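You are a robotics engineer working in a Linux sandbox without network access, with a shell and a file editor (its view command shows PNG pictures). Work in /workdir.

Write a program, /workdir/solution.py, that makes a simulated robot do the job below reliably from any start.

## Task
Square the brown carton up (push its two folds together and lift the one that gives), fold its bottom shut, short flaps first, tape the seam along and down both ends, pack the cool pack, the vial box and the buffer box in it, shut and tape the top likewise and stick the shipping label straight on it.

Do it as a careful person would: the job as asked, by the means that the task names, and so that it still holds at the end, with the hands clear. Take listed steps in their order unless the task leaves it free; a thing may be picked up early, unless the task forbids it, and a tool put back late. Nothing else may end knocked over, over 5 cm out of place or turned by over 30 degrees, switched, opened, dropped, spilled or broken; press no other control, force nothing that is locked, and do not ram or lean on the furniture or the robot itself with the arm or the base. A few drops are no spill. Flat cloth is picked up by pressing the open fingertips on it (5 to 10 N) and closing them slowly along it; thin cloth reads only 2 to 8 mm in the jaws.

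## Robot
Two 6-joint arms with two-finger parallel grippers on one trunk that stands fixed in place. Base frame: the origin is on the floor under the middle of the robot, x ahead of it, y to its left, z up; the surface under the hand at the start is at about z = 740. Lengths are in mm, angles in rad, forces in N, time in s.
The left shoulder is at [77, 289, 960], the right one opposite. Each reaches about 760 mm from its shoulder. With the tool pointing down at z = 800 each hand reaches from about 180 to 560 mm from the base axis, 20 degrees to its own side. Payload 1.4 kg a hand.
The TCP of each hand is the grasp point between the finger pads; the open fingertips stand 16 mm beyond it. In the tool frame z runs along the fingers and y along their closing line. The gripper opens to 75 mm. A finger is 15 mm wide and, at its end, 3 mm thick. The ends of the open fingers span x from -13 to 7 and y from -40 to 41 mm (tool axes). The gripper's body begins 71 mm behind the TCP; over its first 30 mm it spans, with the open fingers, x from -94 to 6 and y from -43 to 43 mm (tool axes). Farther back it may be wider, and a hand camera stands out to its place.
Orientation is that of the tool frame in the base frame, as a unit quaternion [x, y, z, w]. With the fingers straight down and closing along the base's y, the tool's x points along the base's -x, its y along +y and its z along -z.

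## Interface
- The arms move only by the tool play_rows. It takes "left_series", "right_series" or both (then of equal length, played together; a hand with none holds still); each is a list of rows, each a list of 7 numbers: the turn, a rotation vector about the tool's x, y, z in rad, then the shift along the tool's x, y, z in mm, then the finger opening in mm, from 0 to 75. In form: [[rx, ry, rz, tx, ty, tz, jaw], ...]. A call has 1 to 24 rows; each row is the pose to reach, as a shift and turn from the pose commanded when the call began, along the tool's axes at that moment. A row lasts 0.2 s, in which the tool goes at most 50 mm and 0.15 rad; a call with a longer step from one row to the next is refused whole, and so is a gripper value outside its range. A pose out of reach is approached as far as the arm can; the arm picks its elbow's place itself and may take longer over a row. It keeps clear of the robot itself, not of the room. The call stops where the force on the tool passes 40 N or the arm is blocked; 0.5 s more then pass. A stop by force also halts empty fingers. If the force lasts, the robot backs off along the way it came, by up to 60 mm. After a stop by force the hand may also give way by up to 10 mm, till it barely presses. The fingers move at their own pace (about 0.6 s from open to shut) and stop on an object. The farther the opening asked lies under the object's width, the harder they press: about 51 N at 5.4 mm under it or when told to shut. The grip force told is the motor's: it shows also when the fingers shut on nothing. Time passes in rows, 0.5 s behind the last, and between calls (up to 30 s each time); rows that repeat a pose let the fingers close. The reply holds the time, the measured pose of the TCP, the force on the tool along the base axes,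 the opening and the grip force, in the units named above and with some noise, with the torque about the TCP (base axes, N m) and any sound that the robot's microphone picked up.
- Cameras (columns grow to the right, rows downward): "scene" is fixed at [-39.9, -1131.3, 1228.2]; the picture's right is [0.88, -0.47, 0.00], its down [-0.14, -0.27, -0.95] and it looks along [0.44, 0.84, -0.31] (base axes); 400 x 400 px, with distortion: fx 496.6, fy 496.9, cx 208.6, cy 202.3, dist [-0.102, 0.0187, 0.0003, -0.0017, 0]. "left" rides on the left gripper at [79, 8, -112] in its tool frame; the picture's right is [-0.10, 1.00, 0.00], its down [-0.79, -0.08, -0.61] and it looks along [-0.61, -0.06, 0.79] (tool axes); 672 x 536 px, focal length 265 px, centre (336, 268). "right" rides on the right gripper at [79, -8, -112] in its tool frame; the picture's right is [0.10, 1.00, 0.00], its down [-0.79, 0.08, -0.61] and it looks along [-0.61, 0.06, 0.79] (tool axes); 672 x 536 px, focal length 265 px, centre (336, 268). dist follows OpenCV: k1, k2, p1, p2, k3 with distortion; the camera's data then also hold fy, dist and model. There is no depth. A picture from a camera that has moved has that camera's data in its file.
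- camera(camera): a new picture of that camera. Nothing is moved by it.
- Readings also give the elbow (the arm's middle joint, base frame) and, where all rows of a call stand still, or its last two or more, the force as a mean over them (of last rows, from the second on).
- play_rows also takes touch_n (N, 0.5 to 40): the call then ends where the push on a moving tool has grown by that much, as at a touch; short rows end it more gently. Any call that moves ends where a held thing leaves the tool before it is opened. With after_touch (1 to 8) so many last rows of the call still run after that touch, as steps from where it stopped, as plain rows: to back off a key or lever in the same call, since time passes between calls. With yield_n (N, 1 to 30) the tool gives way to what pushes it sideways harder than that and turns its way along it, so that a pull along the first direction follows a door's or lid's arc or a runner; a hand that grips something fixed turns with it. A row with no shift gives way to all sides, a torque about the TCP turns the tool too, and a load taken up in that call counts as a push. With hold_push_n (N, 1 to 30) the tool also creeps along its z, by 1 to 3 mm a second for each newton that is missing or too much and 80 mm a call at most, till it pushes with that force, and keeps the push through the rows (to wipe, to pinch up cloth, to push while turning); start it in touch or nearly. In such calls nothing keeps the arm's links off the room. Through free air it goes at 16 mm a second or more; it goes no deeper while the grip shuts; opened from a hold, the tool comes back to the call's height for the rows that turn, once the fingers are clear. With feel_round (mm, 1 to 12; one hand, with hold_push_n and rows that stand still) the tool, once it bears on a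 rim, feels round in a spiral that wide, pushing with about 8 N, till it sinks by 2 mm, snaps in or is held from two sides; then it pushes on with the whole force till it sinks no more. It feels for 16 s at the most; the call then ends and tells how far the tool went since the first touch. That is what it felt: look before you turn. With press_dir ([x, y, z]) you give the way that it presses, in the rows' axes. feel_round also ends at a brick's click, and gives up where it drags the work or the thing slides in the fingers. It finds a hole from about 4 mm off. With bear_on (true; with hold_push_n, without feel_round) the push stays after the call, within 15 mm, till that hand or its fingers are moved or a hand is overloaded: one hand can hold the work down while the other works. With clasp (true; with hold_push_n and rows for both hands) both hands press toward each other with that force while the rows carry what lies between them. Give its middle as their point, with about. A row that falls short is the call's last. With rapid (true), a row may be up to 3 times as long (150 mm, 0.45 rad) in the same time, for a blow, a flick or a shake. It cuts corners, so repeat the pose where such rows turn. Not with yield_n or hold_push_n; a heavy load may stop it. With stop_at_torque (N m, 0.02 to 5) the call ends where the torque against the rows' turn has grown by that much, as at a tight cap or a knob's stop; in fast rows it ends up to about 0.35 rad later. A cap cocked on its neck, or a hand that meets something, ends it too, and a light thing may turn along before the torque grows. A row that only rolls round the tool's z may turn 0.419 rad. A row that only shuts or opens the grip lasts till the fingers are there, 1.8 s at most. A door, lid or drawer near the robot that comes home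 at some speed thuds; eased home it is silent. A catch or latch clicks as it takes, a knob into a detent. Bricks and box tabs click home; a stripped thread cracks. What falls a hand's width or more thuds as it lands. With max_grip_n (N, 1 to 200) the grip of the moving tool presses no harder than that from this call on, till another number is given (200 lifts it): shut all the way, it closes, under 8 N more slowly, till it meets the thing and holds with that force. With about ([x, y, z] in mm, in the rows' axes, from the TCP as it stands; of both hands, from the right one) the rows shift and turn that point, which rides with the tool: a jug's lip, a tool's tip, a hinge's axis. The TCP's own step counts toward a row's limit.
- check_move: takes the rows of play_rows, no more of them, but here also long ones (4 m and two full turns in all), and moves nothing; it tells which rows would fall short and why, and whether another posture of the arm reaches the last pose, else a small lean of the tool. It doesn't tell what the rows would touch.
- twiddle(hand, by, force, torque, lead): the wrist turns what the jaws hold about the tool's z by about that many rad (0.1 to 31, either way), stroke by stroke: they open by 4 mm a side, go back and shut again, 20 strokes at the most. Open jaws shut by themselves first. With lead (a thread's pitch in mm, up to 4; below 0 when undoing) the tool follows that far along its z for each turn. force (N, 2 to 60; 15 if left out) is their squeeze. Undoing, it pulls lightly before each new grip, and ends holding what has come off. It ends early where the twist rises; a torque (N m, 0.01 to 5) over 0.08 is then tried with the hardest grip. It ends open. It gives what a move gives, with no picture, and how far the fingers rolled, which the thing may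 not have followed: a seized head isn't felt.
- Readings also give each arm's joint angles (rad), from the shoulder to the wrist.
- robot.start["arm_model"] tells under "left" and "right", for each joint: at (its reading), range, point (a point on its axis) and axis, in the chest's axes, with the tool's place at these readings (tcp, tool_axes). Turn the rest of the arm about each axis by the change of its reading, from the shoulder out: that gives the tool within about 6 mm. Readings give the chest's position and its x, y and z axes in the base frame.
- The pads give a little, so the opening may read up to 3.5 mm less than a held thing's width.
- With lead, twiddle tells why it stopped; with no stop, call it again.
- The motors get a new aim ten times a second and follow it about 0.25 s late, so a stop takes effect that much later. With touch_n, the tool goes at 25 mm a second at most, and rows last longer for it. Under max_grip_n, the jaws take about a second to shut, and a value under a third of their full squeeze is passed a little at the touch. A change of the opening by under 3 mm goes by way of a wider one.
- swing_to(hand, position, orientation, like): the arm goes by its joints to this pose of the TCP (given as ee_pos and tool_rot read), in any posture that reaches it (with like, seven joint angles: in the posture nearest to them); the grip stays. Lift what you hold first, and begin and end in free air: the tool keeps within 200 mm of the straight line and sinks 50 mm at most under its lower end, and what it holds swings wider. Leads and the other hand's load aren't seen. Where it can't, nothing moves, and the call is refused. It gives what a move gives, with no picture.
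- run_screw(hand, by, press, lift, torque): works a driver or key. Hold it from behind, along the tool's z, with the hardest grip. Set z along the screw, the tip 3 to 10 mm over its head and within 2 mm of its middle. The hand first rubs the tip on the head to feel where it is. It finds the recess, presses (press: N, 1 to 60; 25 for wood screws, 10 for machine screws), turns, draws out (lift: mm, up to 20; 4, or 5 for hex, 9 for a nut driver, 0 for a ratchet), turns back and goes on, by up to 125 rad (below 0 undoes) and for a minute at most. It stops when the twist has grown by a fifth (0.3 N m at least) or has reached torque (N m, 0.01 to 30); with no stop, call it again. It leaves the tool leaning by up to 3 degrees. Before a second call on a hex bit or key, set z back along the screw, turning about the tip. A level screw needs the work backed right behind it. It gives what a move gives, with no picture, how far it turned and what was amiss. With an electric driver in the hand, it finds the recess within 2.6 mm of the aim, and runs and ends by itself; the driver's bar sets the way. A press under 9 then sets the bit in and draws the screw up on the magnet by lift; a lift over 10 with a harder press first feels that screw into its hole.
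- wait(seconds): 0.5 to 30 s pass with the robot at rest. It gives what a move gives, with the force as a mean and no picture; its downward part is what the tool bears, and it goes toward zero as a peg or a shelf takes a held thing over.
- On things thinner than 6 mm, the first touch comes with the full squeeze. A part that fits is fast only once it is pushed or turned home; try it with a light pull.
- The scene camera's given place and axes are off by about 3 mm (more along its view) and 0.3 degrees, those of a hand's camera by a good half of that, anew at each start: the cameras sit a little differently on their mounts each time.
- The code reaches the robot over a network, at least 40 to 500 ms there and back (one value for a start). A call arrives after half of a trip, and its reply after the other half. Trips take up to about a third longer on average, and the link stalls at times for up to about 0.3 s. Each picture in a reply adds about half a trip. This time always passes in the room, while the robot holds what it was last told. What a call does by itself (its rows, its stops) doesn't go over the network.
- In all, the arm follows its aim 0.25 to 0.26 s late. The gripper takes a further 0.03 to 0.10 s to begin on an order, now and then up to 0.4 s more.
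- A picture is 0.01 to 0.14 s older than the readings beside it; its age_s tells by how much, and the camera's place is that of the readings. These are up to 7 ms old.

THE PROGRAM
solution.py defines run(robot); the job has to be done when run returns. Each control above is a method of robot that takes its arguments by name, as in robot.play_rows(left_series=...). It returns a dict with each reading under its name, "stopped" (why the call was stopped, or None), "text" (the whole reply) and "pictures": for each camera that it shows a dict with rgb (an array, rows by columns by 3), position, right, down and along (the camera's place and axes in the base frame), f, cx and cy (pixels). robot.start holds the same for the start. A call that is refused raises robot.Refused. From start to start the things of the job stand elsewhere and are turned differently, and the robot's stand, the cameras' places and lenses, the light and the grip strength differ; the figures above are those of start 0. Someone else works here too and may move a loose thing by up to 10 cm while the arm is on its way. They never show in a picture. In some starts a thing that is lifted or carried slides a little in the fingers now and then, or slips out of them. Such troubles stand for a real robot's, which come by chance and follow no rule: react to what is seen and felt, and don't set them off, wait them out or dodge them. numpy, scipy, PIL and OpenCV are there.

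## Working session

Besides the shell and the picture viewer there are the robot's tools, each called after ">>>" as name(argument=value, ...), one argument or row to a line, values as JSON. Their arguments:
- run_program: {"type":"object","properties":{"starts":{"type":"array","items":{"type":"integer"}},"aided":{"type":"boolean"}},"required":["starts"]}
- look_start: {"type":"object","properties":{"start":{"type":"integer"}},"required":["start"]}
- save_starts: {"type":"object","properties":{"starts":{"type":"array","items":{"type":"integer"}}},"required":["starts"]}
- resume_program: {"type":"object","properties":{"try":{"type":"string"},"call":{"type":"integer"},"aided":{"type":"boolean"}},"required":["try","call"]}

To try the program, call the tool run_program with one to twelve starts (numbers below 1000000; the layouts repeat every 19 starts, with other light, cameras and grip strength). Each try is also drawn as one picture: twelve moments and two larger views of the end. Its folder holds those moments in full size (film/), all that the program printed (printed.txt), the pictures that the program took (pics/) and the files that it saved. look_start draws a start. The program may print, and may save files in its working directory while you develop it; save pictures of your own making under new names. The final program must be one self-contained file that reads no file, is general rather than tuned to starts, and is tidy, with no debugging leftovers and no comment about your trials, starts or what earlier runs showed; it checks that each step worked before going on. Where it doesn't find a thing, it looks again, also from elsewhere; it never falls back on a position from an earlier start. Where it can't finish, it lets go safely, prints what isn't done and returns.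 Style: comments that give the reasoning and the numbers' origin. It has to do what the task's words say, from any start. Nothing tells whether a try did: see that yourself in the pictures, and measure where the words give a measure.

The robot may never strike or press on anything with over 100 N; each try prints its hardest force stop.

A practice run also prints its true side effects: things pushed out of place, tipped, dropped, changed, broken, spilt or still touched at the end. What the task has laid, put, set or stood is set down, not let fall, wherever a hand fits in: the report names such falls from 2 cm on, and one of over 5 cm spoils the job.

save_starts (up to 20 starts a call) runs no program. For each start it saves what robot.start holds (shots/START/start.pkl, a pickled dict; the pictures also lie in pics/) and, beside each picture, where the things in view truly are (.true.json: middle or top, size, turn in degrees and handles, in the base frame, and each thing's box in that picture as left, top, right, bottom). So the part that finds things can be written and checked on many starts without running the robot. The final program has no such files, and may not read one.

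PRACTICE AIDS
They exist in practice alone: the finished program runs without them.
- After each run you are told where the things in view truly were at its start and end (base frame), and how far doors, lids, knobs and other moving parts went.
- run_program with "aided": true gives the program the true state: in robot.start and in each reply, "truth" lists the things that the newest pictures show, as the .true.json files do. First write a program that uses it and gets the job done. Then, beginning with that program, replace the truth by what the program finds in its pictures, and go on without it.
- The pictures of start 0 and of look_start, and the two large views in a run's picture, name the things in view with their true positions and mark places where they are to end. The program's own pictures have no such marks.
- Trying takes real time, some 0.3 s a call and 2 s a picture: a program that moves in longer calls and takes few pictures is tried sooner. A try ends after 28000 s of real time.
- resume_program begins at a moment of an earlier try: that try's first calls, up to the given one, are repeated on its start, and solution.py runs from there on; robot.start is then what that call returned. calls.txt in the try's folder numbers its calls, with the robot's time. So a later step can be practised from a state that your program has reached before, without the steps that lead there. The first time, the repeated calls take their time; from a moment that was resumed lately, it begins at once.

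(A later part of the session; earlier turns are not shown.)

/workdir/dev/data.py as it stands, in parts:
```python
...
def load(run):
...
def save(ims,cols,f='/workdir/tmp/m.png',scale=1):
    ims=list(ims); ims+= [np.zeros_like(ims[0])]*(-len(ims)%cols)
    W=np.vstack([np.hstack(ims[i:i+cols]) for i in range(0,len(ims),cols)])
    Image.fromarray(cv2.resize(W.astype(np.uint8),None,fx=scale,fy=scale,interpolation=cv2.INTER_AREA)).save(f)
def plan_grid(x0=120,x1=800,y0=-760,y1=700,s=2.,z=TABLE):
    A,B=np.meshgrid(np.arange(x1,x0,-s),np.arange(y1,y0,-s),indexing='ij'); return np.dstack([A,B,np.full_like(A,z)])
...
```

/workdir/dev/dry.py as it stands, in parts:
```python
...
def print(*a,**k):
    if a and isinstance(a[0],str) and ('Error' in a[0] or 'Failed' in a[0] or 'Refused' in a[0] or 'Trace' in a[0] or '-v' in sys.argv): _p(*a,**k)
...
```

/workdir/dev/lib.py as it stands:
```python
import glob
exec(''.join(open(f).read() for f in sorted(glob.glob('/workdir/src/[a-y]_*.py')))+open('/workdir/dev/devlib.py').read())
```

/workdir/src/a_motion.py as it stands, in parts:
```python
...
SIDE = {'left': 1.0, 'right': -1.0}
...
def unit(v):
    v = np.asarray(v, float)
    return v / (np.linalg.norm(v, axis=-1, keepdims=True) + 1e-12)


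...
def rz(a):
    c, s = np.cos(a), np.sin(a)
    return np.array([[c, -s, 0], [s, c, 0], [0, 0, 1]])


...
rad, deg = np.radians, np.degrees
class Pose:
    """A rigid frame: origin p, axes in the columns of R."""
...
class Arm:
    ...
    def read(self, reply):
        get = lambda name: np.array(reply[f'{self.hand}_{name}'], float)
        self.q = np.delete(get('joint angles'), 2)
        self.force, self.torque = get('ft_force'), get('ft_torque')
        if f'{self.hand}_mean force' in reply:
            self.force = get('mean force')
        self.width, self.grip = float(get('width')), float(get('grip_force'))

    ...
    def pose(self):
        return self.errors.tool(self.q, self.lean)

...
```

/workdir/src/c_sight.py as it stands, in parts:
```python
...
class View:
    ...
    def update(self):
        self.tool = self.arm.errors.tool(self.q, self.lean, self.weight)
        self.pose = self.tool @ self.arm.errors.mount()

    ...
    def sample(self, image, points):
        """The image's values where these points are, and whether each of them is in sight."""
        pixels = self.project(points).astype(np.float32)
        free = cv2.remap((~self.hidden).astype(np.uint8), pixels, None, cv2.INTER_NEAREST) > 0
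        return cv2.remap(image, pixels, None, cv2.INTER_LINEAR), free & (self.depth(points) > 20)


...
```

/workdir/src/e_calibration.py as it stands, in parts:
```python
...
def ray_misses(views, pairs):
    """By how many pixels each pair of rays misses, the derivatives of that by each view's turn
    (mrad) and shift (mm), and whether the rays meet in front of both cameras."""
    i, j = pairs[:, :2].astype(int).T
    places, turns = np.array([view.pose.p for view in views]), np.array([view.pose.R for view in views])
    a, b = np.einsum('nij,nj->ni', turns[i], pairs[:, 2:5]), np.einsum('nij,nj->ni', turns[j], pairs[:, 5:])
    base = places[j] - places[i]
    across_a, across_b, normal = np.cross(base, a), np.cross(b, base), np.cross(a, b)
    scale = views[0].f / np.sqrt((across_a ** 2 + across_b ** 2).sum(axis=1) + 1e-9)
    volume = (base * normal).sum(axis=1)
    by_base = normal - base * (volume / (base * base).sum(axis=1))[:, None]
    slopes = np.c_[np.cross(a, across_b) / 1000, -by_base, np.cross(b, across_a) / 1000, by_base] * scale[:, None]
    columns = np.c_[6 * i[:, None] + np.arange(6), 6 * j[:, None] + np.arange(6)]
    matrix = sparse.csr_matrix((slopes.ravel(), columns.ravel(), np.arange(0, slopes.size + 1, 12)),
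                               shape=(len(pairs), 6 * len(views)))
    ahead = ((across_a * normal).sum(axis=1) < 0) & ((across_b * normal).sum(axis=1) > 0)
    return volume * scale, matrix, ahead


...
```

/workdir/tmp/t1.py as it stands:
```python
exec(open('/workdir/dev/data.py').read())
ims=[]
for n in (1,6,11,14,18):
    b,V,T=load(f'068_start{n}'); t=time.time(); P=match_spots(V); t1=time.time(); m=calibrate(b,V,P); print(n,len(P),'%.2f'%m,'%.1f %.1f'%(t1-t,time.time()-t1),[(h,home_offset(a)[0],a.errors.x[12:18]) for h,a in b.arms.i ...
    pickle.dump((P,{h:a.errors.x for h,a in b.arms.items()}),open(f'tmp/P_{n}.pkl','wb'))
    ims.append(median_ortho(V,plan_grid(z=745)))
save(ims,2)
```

View /workdir/tmp/m.png

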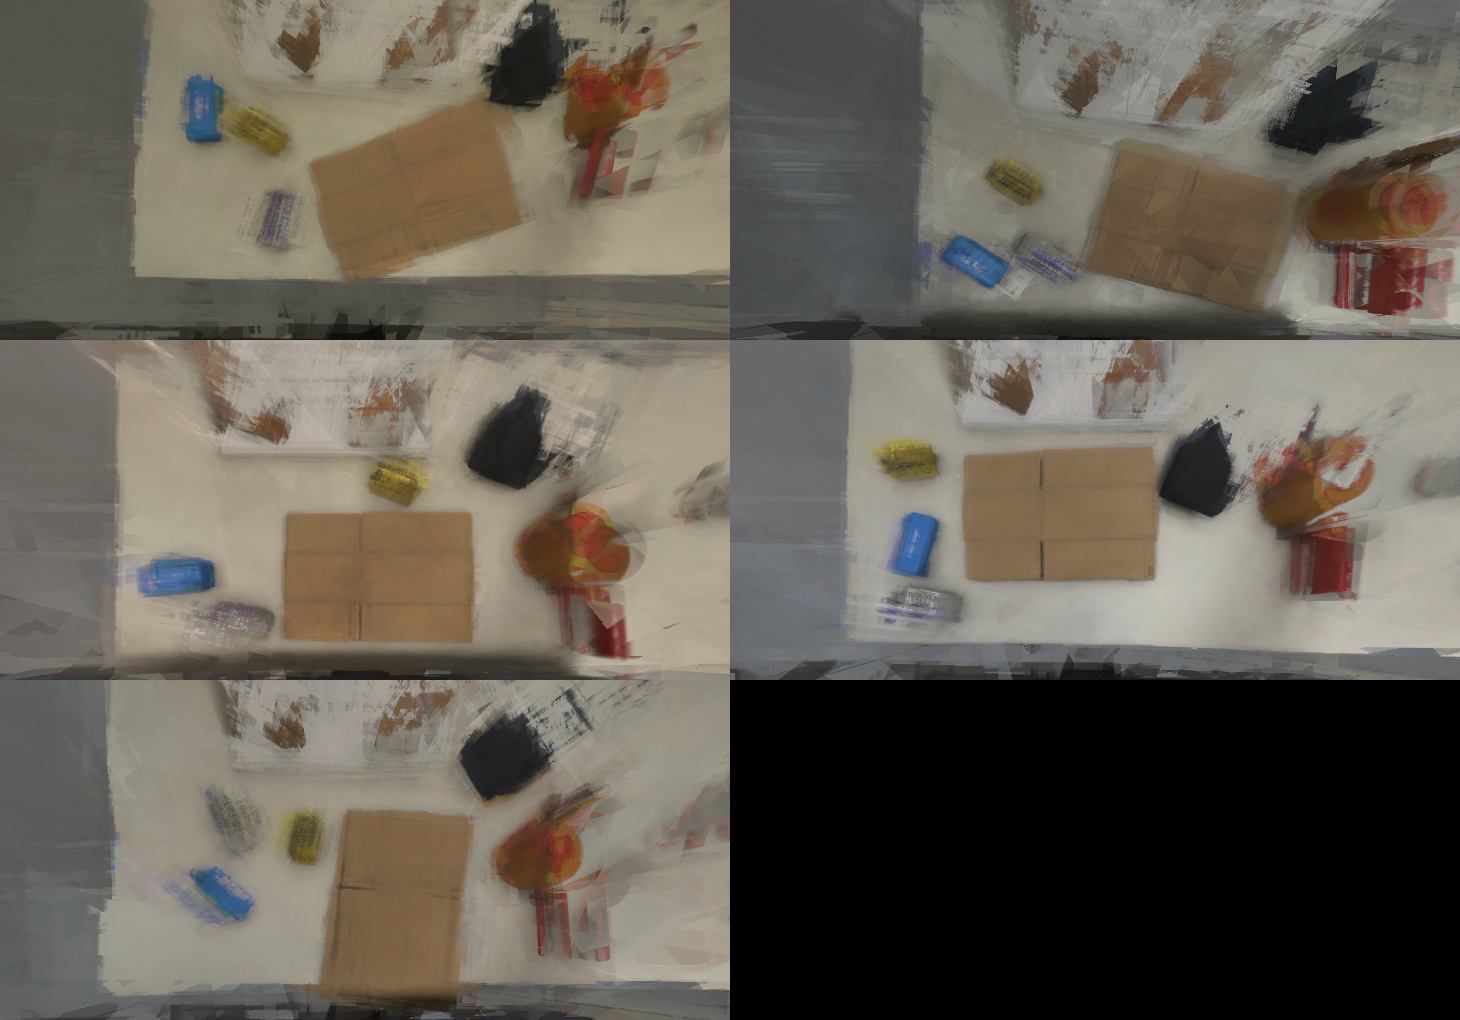

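```bash
cd /workdir; sed -i 's/ahead = ((across_a \* normal).sum(axis=1) < 0) & ((across_b \* normal).sum(axis=1) > 0)/ahead = ((across_a * normal).sum(axis=1) > 0) \& ((across_b * normal).sum(axis=1) < 0)/' src/e_calibration.py; python3 tmp/t1.py
```

```text
1 12982 0.76 9.0 2.8 [('left', array([ 0.8,  0.9, -0.9]), array([-2.6,  5.4, 12.3, 30.6, 11.2,  0.1])), ('right', array([-0.7, -0.2,  0.7]), array([ -0.6,  -5.5,   1.7, -64.5, -49.5, -27.8]))]
6 6475 0.61 6.7 2.8 [('left', array([ 0.6, -0.6, -0.4]), array([ -2.3,   7.2,   6.6,   8.9, -17.6, -56.5])), ('right', array([-0.4,  0.8,  0.2]), array([ -0. ,  -2.2,  -0.7, -39.9,  -2.2, -33.6]))]
11 12244 0.46 8.9 2.9 [('left', array([-0. , -4.1,  0.4]), array([ -2. ,  -3.8,  -2.1, -65.2, -31.9, -38.2])), ('right', array([ 0.8,  4. , -0.5]), array([ -3.5,  -0.9,   0.5, -35.6, -22.5,   5.8]))]
14 10211 0.91 7.4 3.0 [('left', array([ 0.3, -4.6, -0.5]), array([  4. ,  -2.7,   2.6, -91.6,  -0.1,  -1.4])), ('right', array([0.7, 4.3, 0.4]), array([  3.4,   2.1,  -5.5, -25.7,  39.3,  73.4]))]
18 9905 1.49 6.7 3.0 [('left', array([ 0.1, -0.1,  0.2]), array([  5.2,  -6.3,   4.7, -45.7,  31.5, -68.7])), ('right', array([ 0.2,  0.1, -0.1]), array([ 4. , -6.3,  1.1, 10.1, 30.9, 45.8]))]
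```

View /workdir/tmp/m.png

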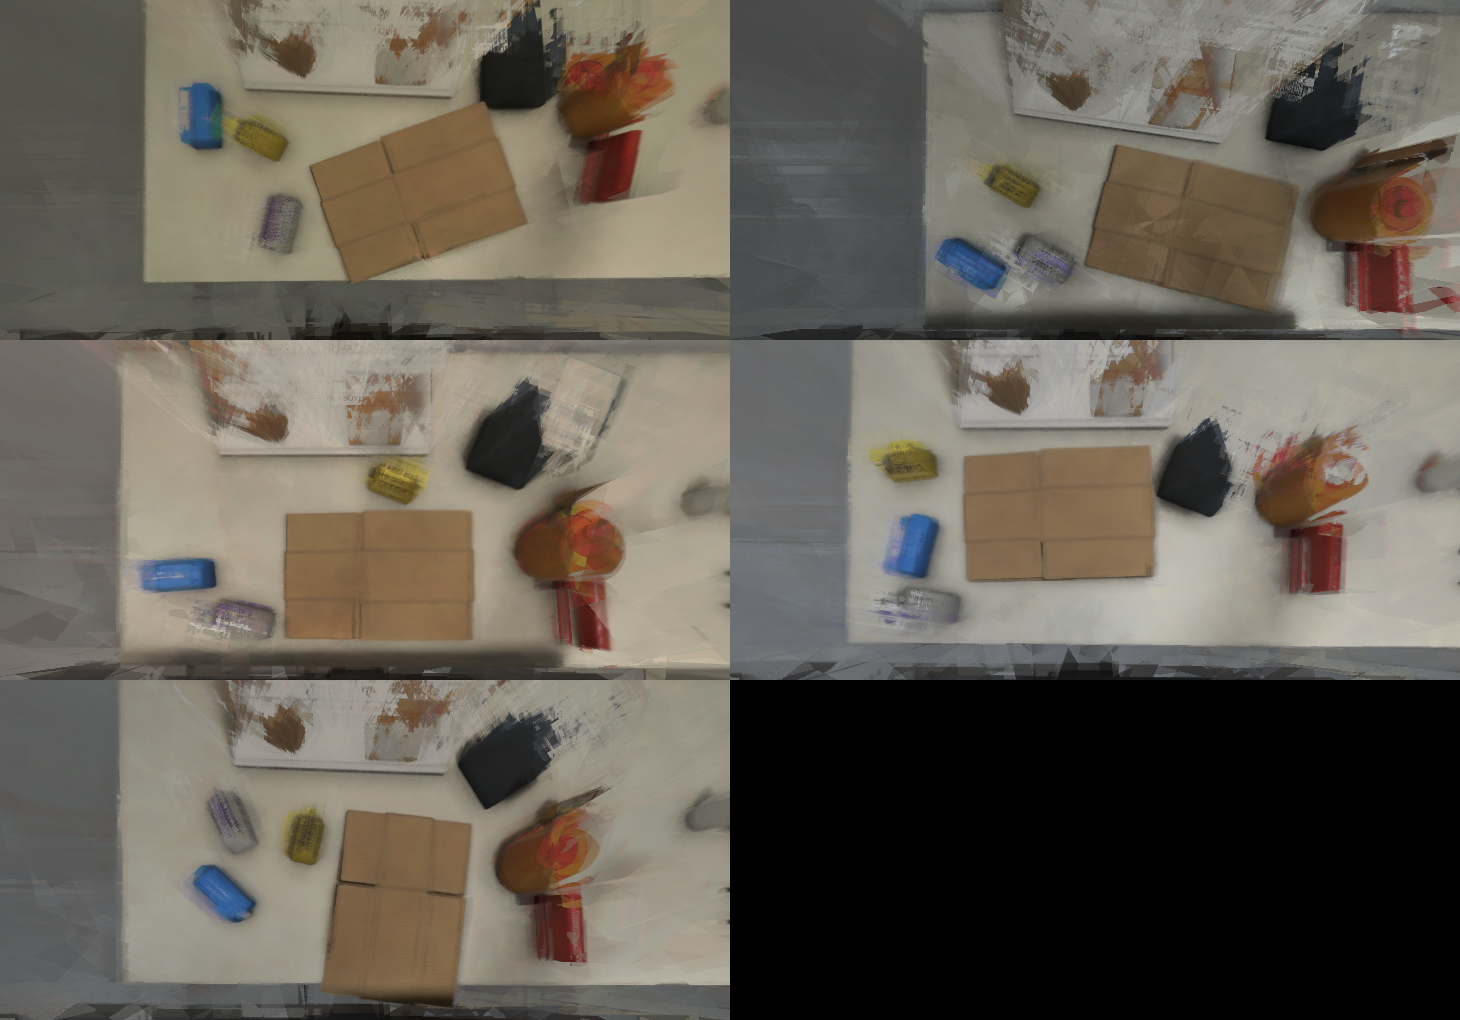

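```bash
cd /workdir; cat >> dev/data.py <<'E'
def loadcal(n,run='068',key='P'):
    b,V,T=load(f'{run}_start{n}'); P,x=pickle.load(open(f'/workdir/tmp/{key}_{n}.pkl','rb'))
    for h in x: b.arms[h].errors.x=x[h].copy()
    for v in V: v.update()
    return b,V,T,P
def tpose(t,z=None): return Pose((*t['centre'][:2],t['centre'][2] if z is None else z),rz(rad(t['yaw'])))
E
cat > tmp/t2.py <<'E'
exec(open('/workdir/dev/data.py').read())
np.set_printoptions(precision=2)
def col(V,pts):
    o=[]
    for v in V:
        im,ok=v.sample(v.rgb,pts[None]); o.append(im[ok])
    return np.vstack(o).astype(float)
def lg(c): l=np.log(c+6); return np.c_[l[:,0]-l[:,1],l[:,2]-l[:,1],l[:,1]]
g=lambda w,h:np.array([(x,y,0) for x in np.linspace(-w,w,7) for y in np.linspace(-h,h,7)])
for n in (1,6,11,14,18):
    b,V,T,P=loadcal(n)
    for h in SIDE:
        W=[v for v in V if v.arm.hand==h]; tb=lg(col(W,g(20,200)+(280,-100,740))); tb=tb[(tb[:,0]<.12)]; t0=np.median(tb,0)
        S={'card':tpose(T['brown carton back wall'],752)@g(60,60),'cool':tpose(T['cool pack'],764)@g(40,20),'buf':tpose(T['buffer box'],776)@g(35,18),'vial':tpose(T['vial box'],780)@g(40,20),
           'red':tpose(T['red tape gun'],798)@(g(15,15)+(37,8,0)),'roll':tpose(T['red tape gun'],793)@(g(2,10)+(84,8,0)),'label':tpose(T['shipping label'])@g(33,50),'floor':g(100,20)+(400,620,740)}
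        print(n,h[0],'table',t0,np.percentile(tb[:,2]-t0[2],(5,95)),*[f'{k} {np.median(lg(col(W,p))-t0,0)}' for k,p in S.items()])
print({k:(t.get('size'),t.get('foot_top_z')) for k,t in T.items() if 'carton' not in k})
b,V,T,P=loadcal(11); ims=[]
for name,z in (('cool pack',764),('vial box',780),('buffer box',776),('red tape gun',793),('shipping label',815)):
    F=tpose(T[name],0); k=2 if 'gun' in name else 1; G=F@plan_grid(-85*k,85*k,-85*k,85*k,.5*k,z)
    sc=[(v.sample(v.rgb,G)[1][60:-60,60:-60].mean()*(-unit(F.p+z*Z-v.pose.p)[2])**2) for v in V]
    ims.append([V[i].sample(V[i].rgb,G)[0] for i in np.argsort(sc)[-2:]])
save([i[0] for i in ims]+[i[1] for i in ims],5)
E
python3 tmp/t2.py
```

```text
Traceback (most recent call last):
  File "/workdir/tmp/t2.py", line 14, in <module>
    S={'card':tpose(T['brown carton back wall'],752)@g(60,60),'cool':tpose(T['cool pack'],764)@g(40,20),'buf':tpose(T['buffer box'],776)@g(35,18),'vial':tpose(T['vial box'],780)@g(40,20),
              ~~~~~^^^^^^^^^^^^^^^^^^^^^^^^^^^^^^^^^
  File "<string>", line 32, in tpose
KeyError: 'yaw'
```

View /workdir/tmp/m.png

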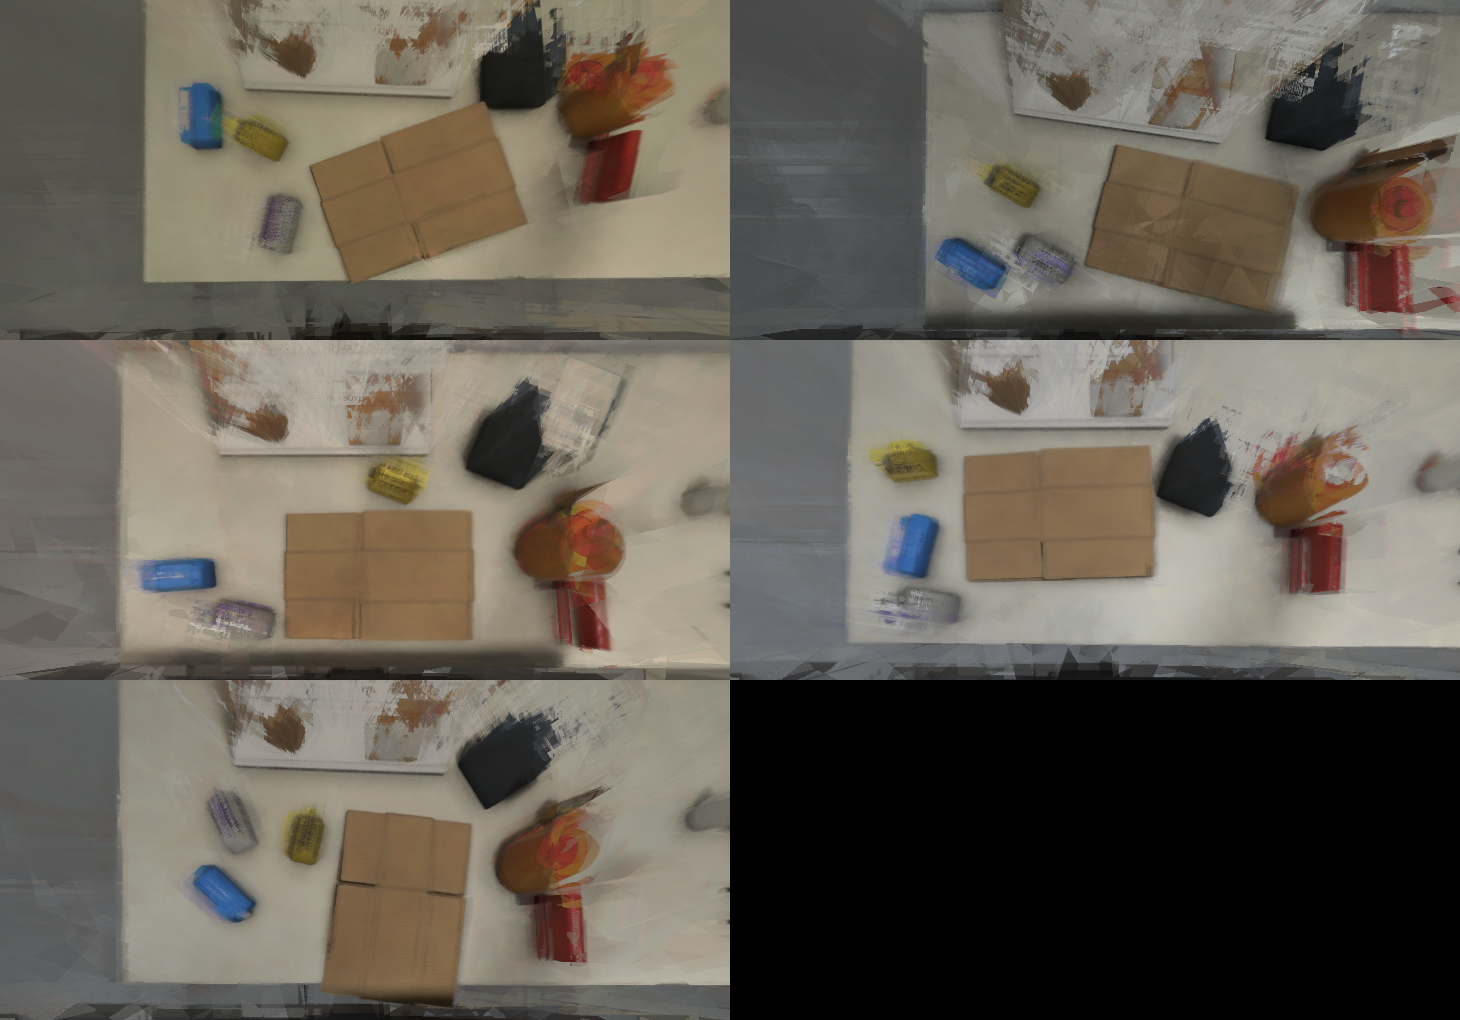

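```bash
cd /workdir; sed -i "s/rz(rad(t\['yaw'\])))$/rz(rad(t.get('yaw',0))))/" dev/data.py; python3 tmp/t2.py
```

```text
1 l table [ 0.07 -0.16  5.1 ] [-0.48  0.17] card [ 0.19 -0.22 -0.42] cool [-0.6   0.56 -0.55] buf [ 0.08 -0.61 -0.14] vial [-0.02  0.08 -0.56] red [ 0.67 -0.06 -0.78] roll [ 0.29 -0.28 -0.47] label [-0.03  0.08  0.14] floor [-0.03  0.08 -0.58]
1 r table [ 0.03 -0.18  5.  ] [-0.27  0.1 ] card [ 0.19 -0.22 -0.48] cool [-0.37  0.48 -0.45] buf [ 0.08 -0.6  -0.09] vial [-0.02  0.08 -0.13] red [ 0.98 -0.02 -1.15] roll [ 0.38 -0.64 -0.55] label [-0.03  0.09  0.2 ] floor [-0.03  0.09 -0.49]
6 l table [-0.03  0.    4.87] [-1.43  0.55] card [ 0.2  -0.27 -0.27] cool [-0.45  0.45 -0.21] buf [ 0.1  -0.66  0.12] vial [-0.    0.01  0.05] red [ 0.88 -0.09 -0.77] roll [ 0.28 -0.34 -0.26] label [-0.    0.01  0.32] floor [-0.01  0.01 -0.24]
6 r table [ 0.01 -0.05  4.48] [-0.94  0.63] card [ 0.18 -0.25 -0.18] cool [-0.44  0.48 -0.09] buf [ 0.08 -0.6   0.09] vial [-0.03  0.05  0.43] red [ 0.98 -0.04 -0.9 ] roll [ 0.38 -0.68 -0.19] label [-0.03  0.05  0.55] floor [-0.04  0.06 -0.05]
11 l table [ 0.05 -0.12  5.03] [-0.13  0.06] card [ 0.17 -0.22 -0.31] cool [-0.53  0.52 -0.47] buf [ 0.07 -0.6  -0.03] vial [-0.03  0.08  0.06] red [ 0.79 -0.02 -1.16] roll [ 0.28 -0.31 -0.66] label [-0.04  0.08  0.21] floor [-0.03  0.08 -0.3 ]
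11 r table [ 0.09 -0.13  5.11] [-0.45  0.16] card [ 0.18 -0.22 -0.35] cool [-0.43  0.49 -0.33] buf [ 0.08 -0.64 -0.09] vial [-0.03  0.08  0.03] red [ 0.97 -0.   -1.12] roll [ 0.38 -0.66 -0.47] label [-0.04  0.09  0.24] floor [-0.04  0.08 -0.38]
14 l table [ 0.02 -0.07  5.24] [-0.67  0.09] card [ 0.18 -0.22 -0.45] cool [-0.56  0.53 -0.53] buf [ 0.08 -0.62 -0.3 ] vial [-0.02  0.07 -0.2 ] red [ 0.78 -0.02 -1.23] roll [ 0.31 -0.39 -0.64] label [-0.02  0.07  0.12] floor [-0.03  0.07 -0.47]
14 r table [ 0.01 -0.04  5.16] [-0.28  0.12] card [ 0.18 -0.22 -0.49] cool [-0.31  0.41 -0.34] buf [ 0.08 -0.55 -0.17] vial [-0.02  0.07 -0.01] red [ 0.99 -0.01 -1.15] roll [ 0.36 -0.54 -0.53] label [-0.02  0.07  0.12] floor [-0.03  0.08 -0.36]
18 l table [ 0.06 -0.11  5.04] [-0.62  0.16] card [ 0.18 -0.21 -0.38] cool [-0.56  0.55 -0.46] buf [ 0.07 -0.56 -0.22] vial [-0.02  0.08 -0.28] red [ 0.83 -0.02 -1.12] roll [ 0.34 -0.49 -0.56] label [-0.03  0.08  0.16] floor [-0.04  0.09 -0.49]
18 r table [ 0.02 -0.08  5.08] [-0.25  0.13] card [ 0.18 -0.21 -0.42] cool [-0.41  0.49 -0.36] buf [ 0.08 -0.59 -0.22] vial [-0.03  0.08 -0.03] red [ 1.02 -0.01 -1.16] roll [ 0.38 -0.64 -0.5 ] label [-0.03  0.08  0.16] floor [-0.04  0.09 -0.45]
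{'cool pack': ([122.0, 55.0, 24.0], [740.0, 764.0]), 'vial box': ([105.0, 52.0, 40.0], [740.0, 780.0]), 'buffer box': ([85.0, 46.0, 36.0], [740.0, 776.0]), 'shipping label': ([76.0, 114.0, 0.0], [814.0, 816.0]), 'red tape gun': ([307.0, 125.0, 58.0], [740.0, 798.0]), 'leaflet': ([420.0, 193.0, 265.0], [740.0, 1005.0]), 'label feeder': ([120.0, 118.0, 75.0], [740.0, 815.0]), 'rotor bucket': ([50.0, 78.0, 88.0], [740.0, 828.0]), 'rotor yoke': ([184.0, 184.0, 30.0], [740.0, 770.0])}
```

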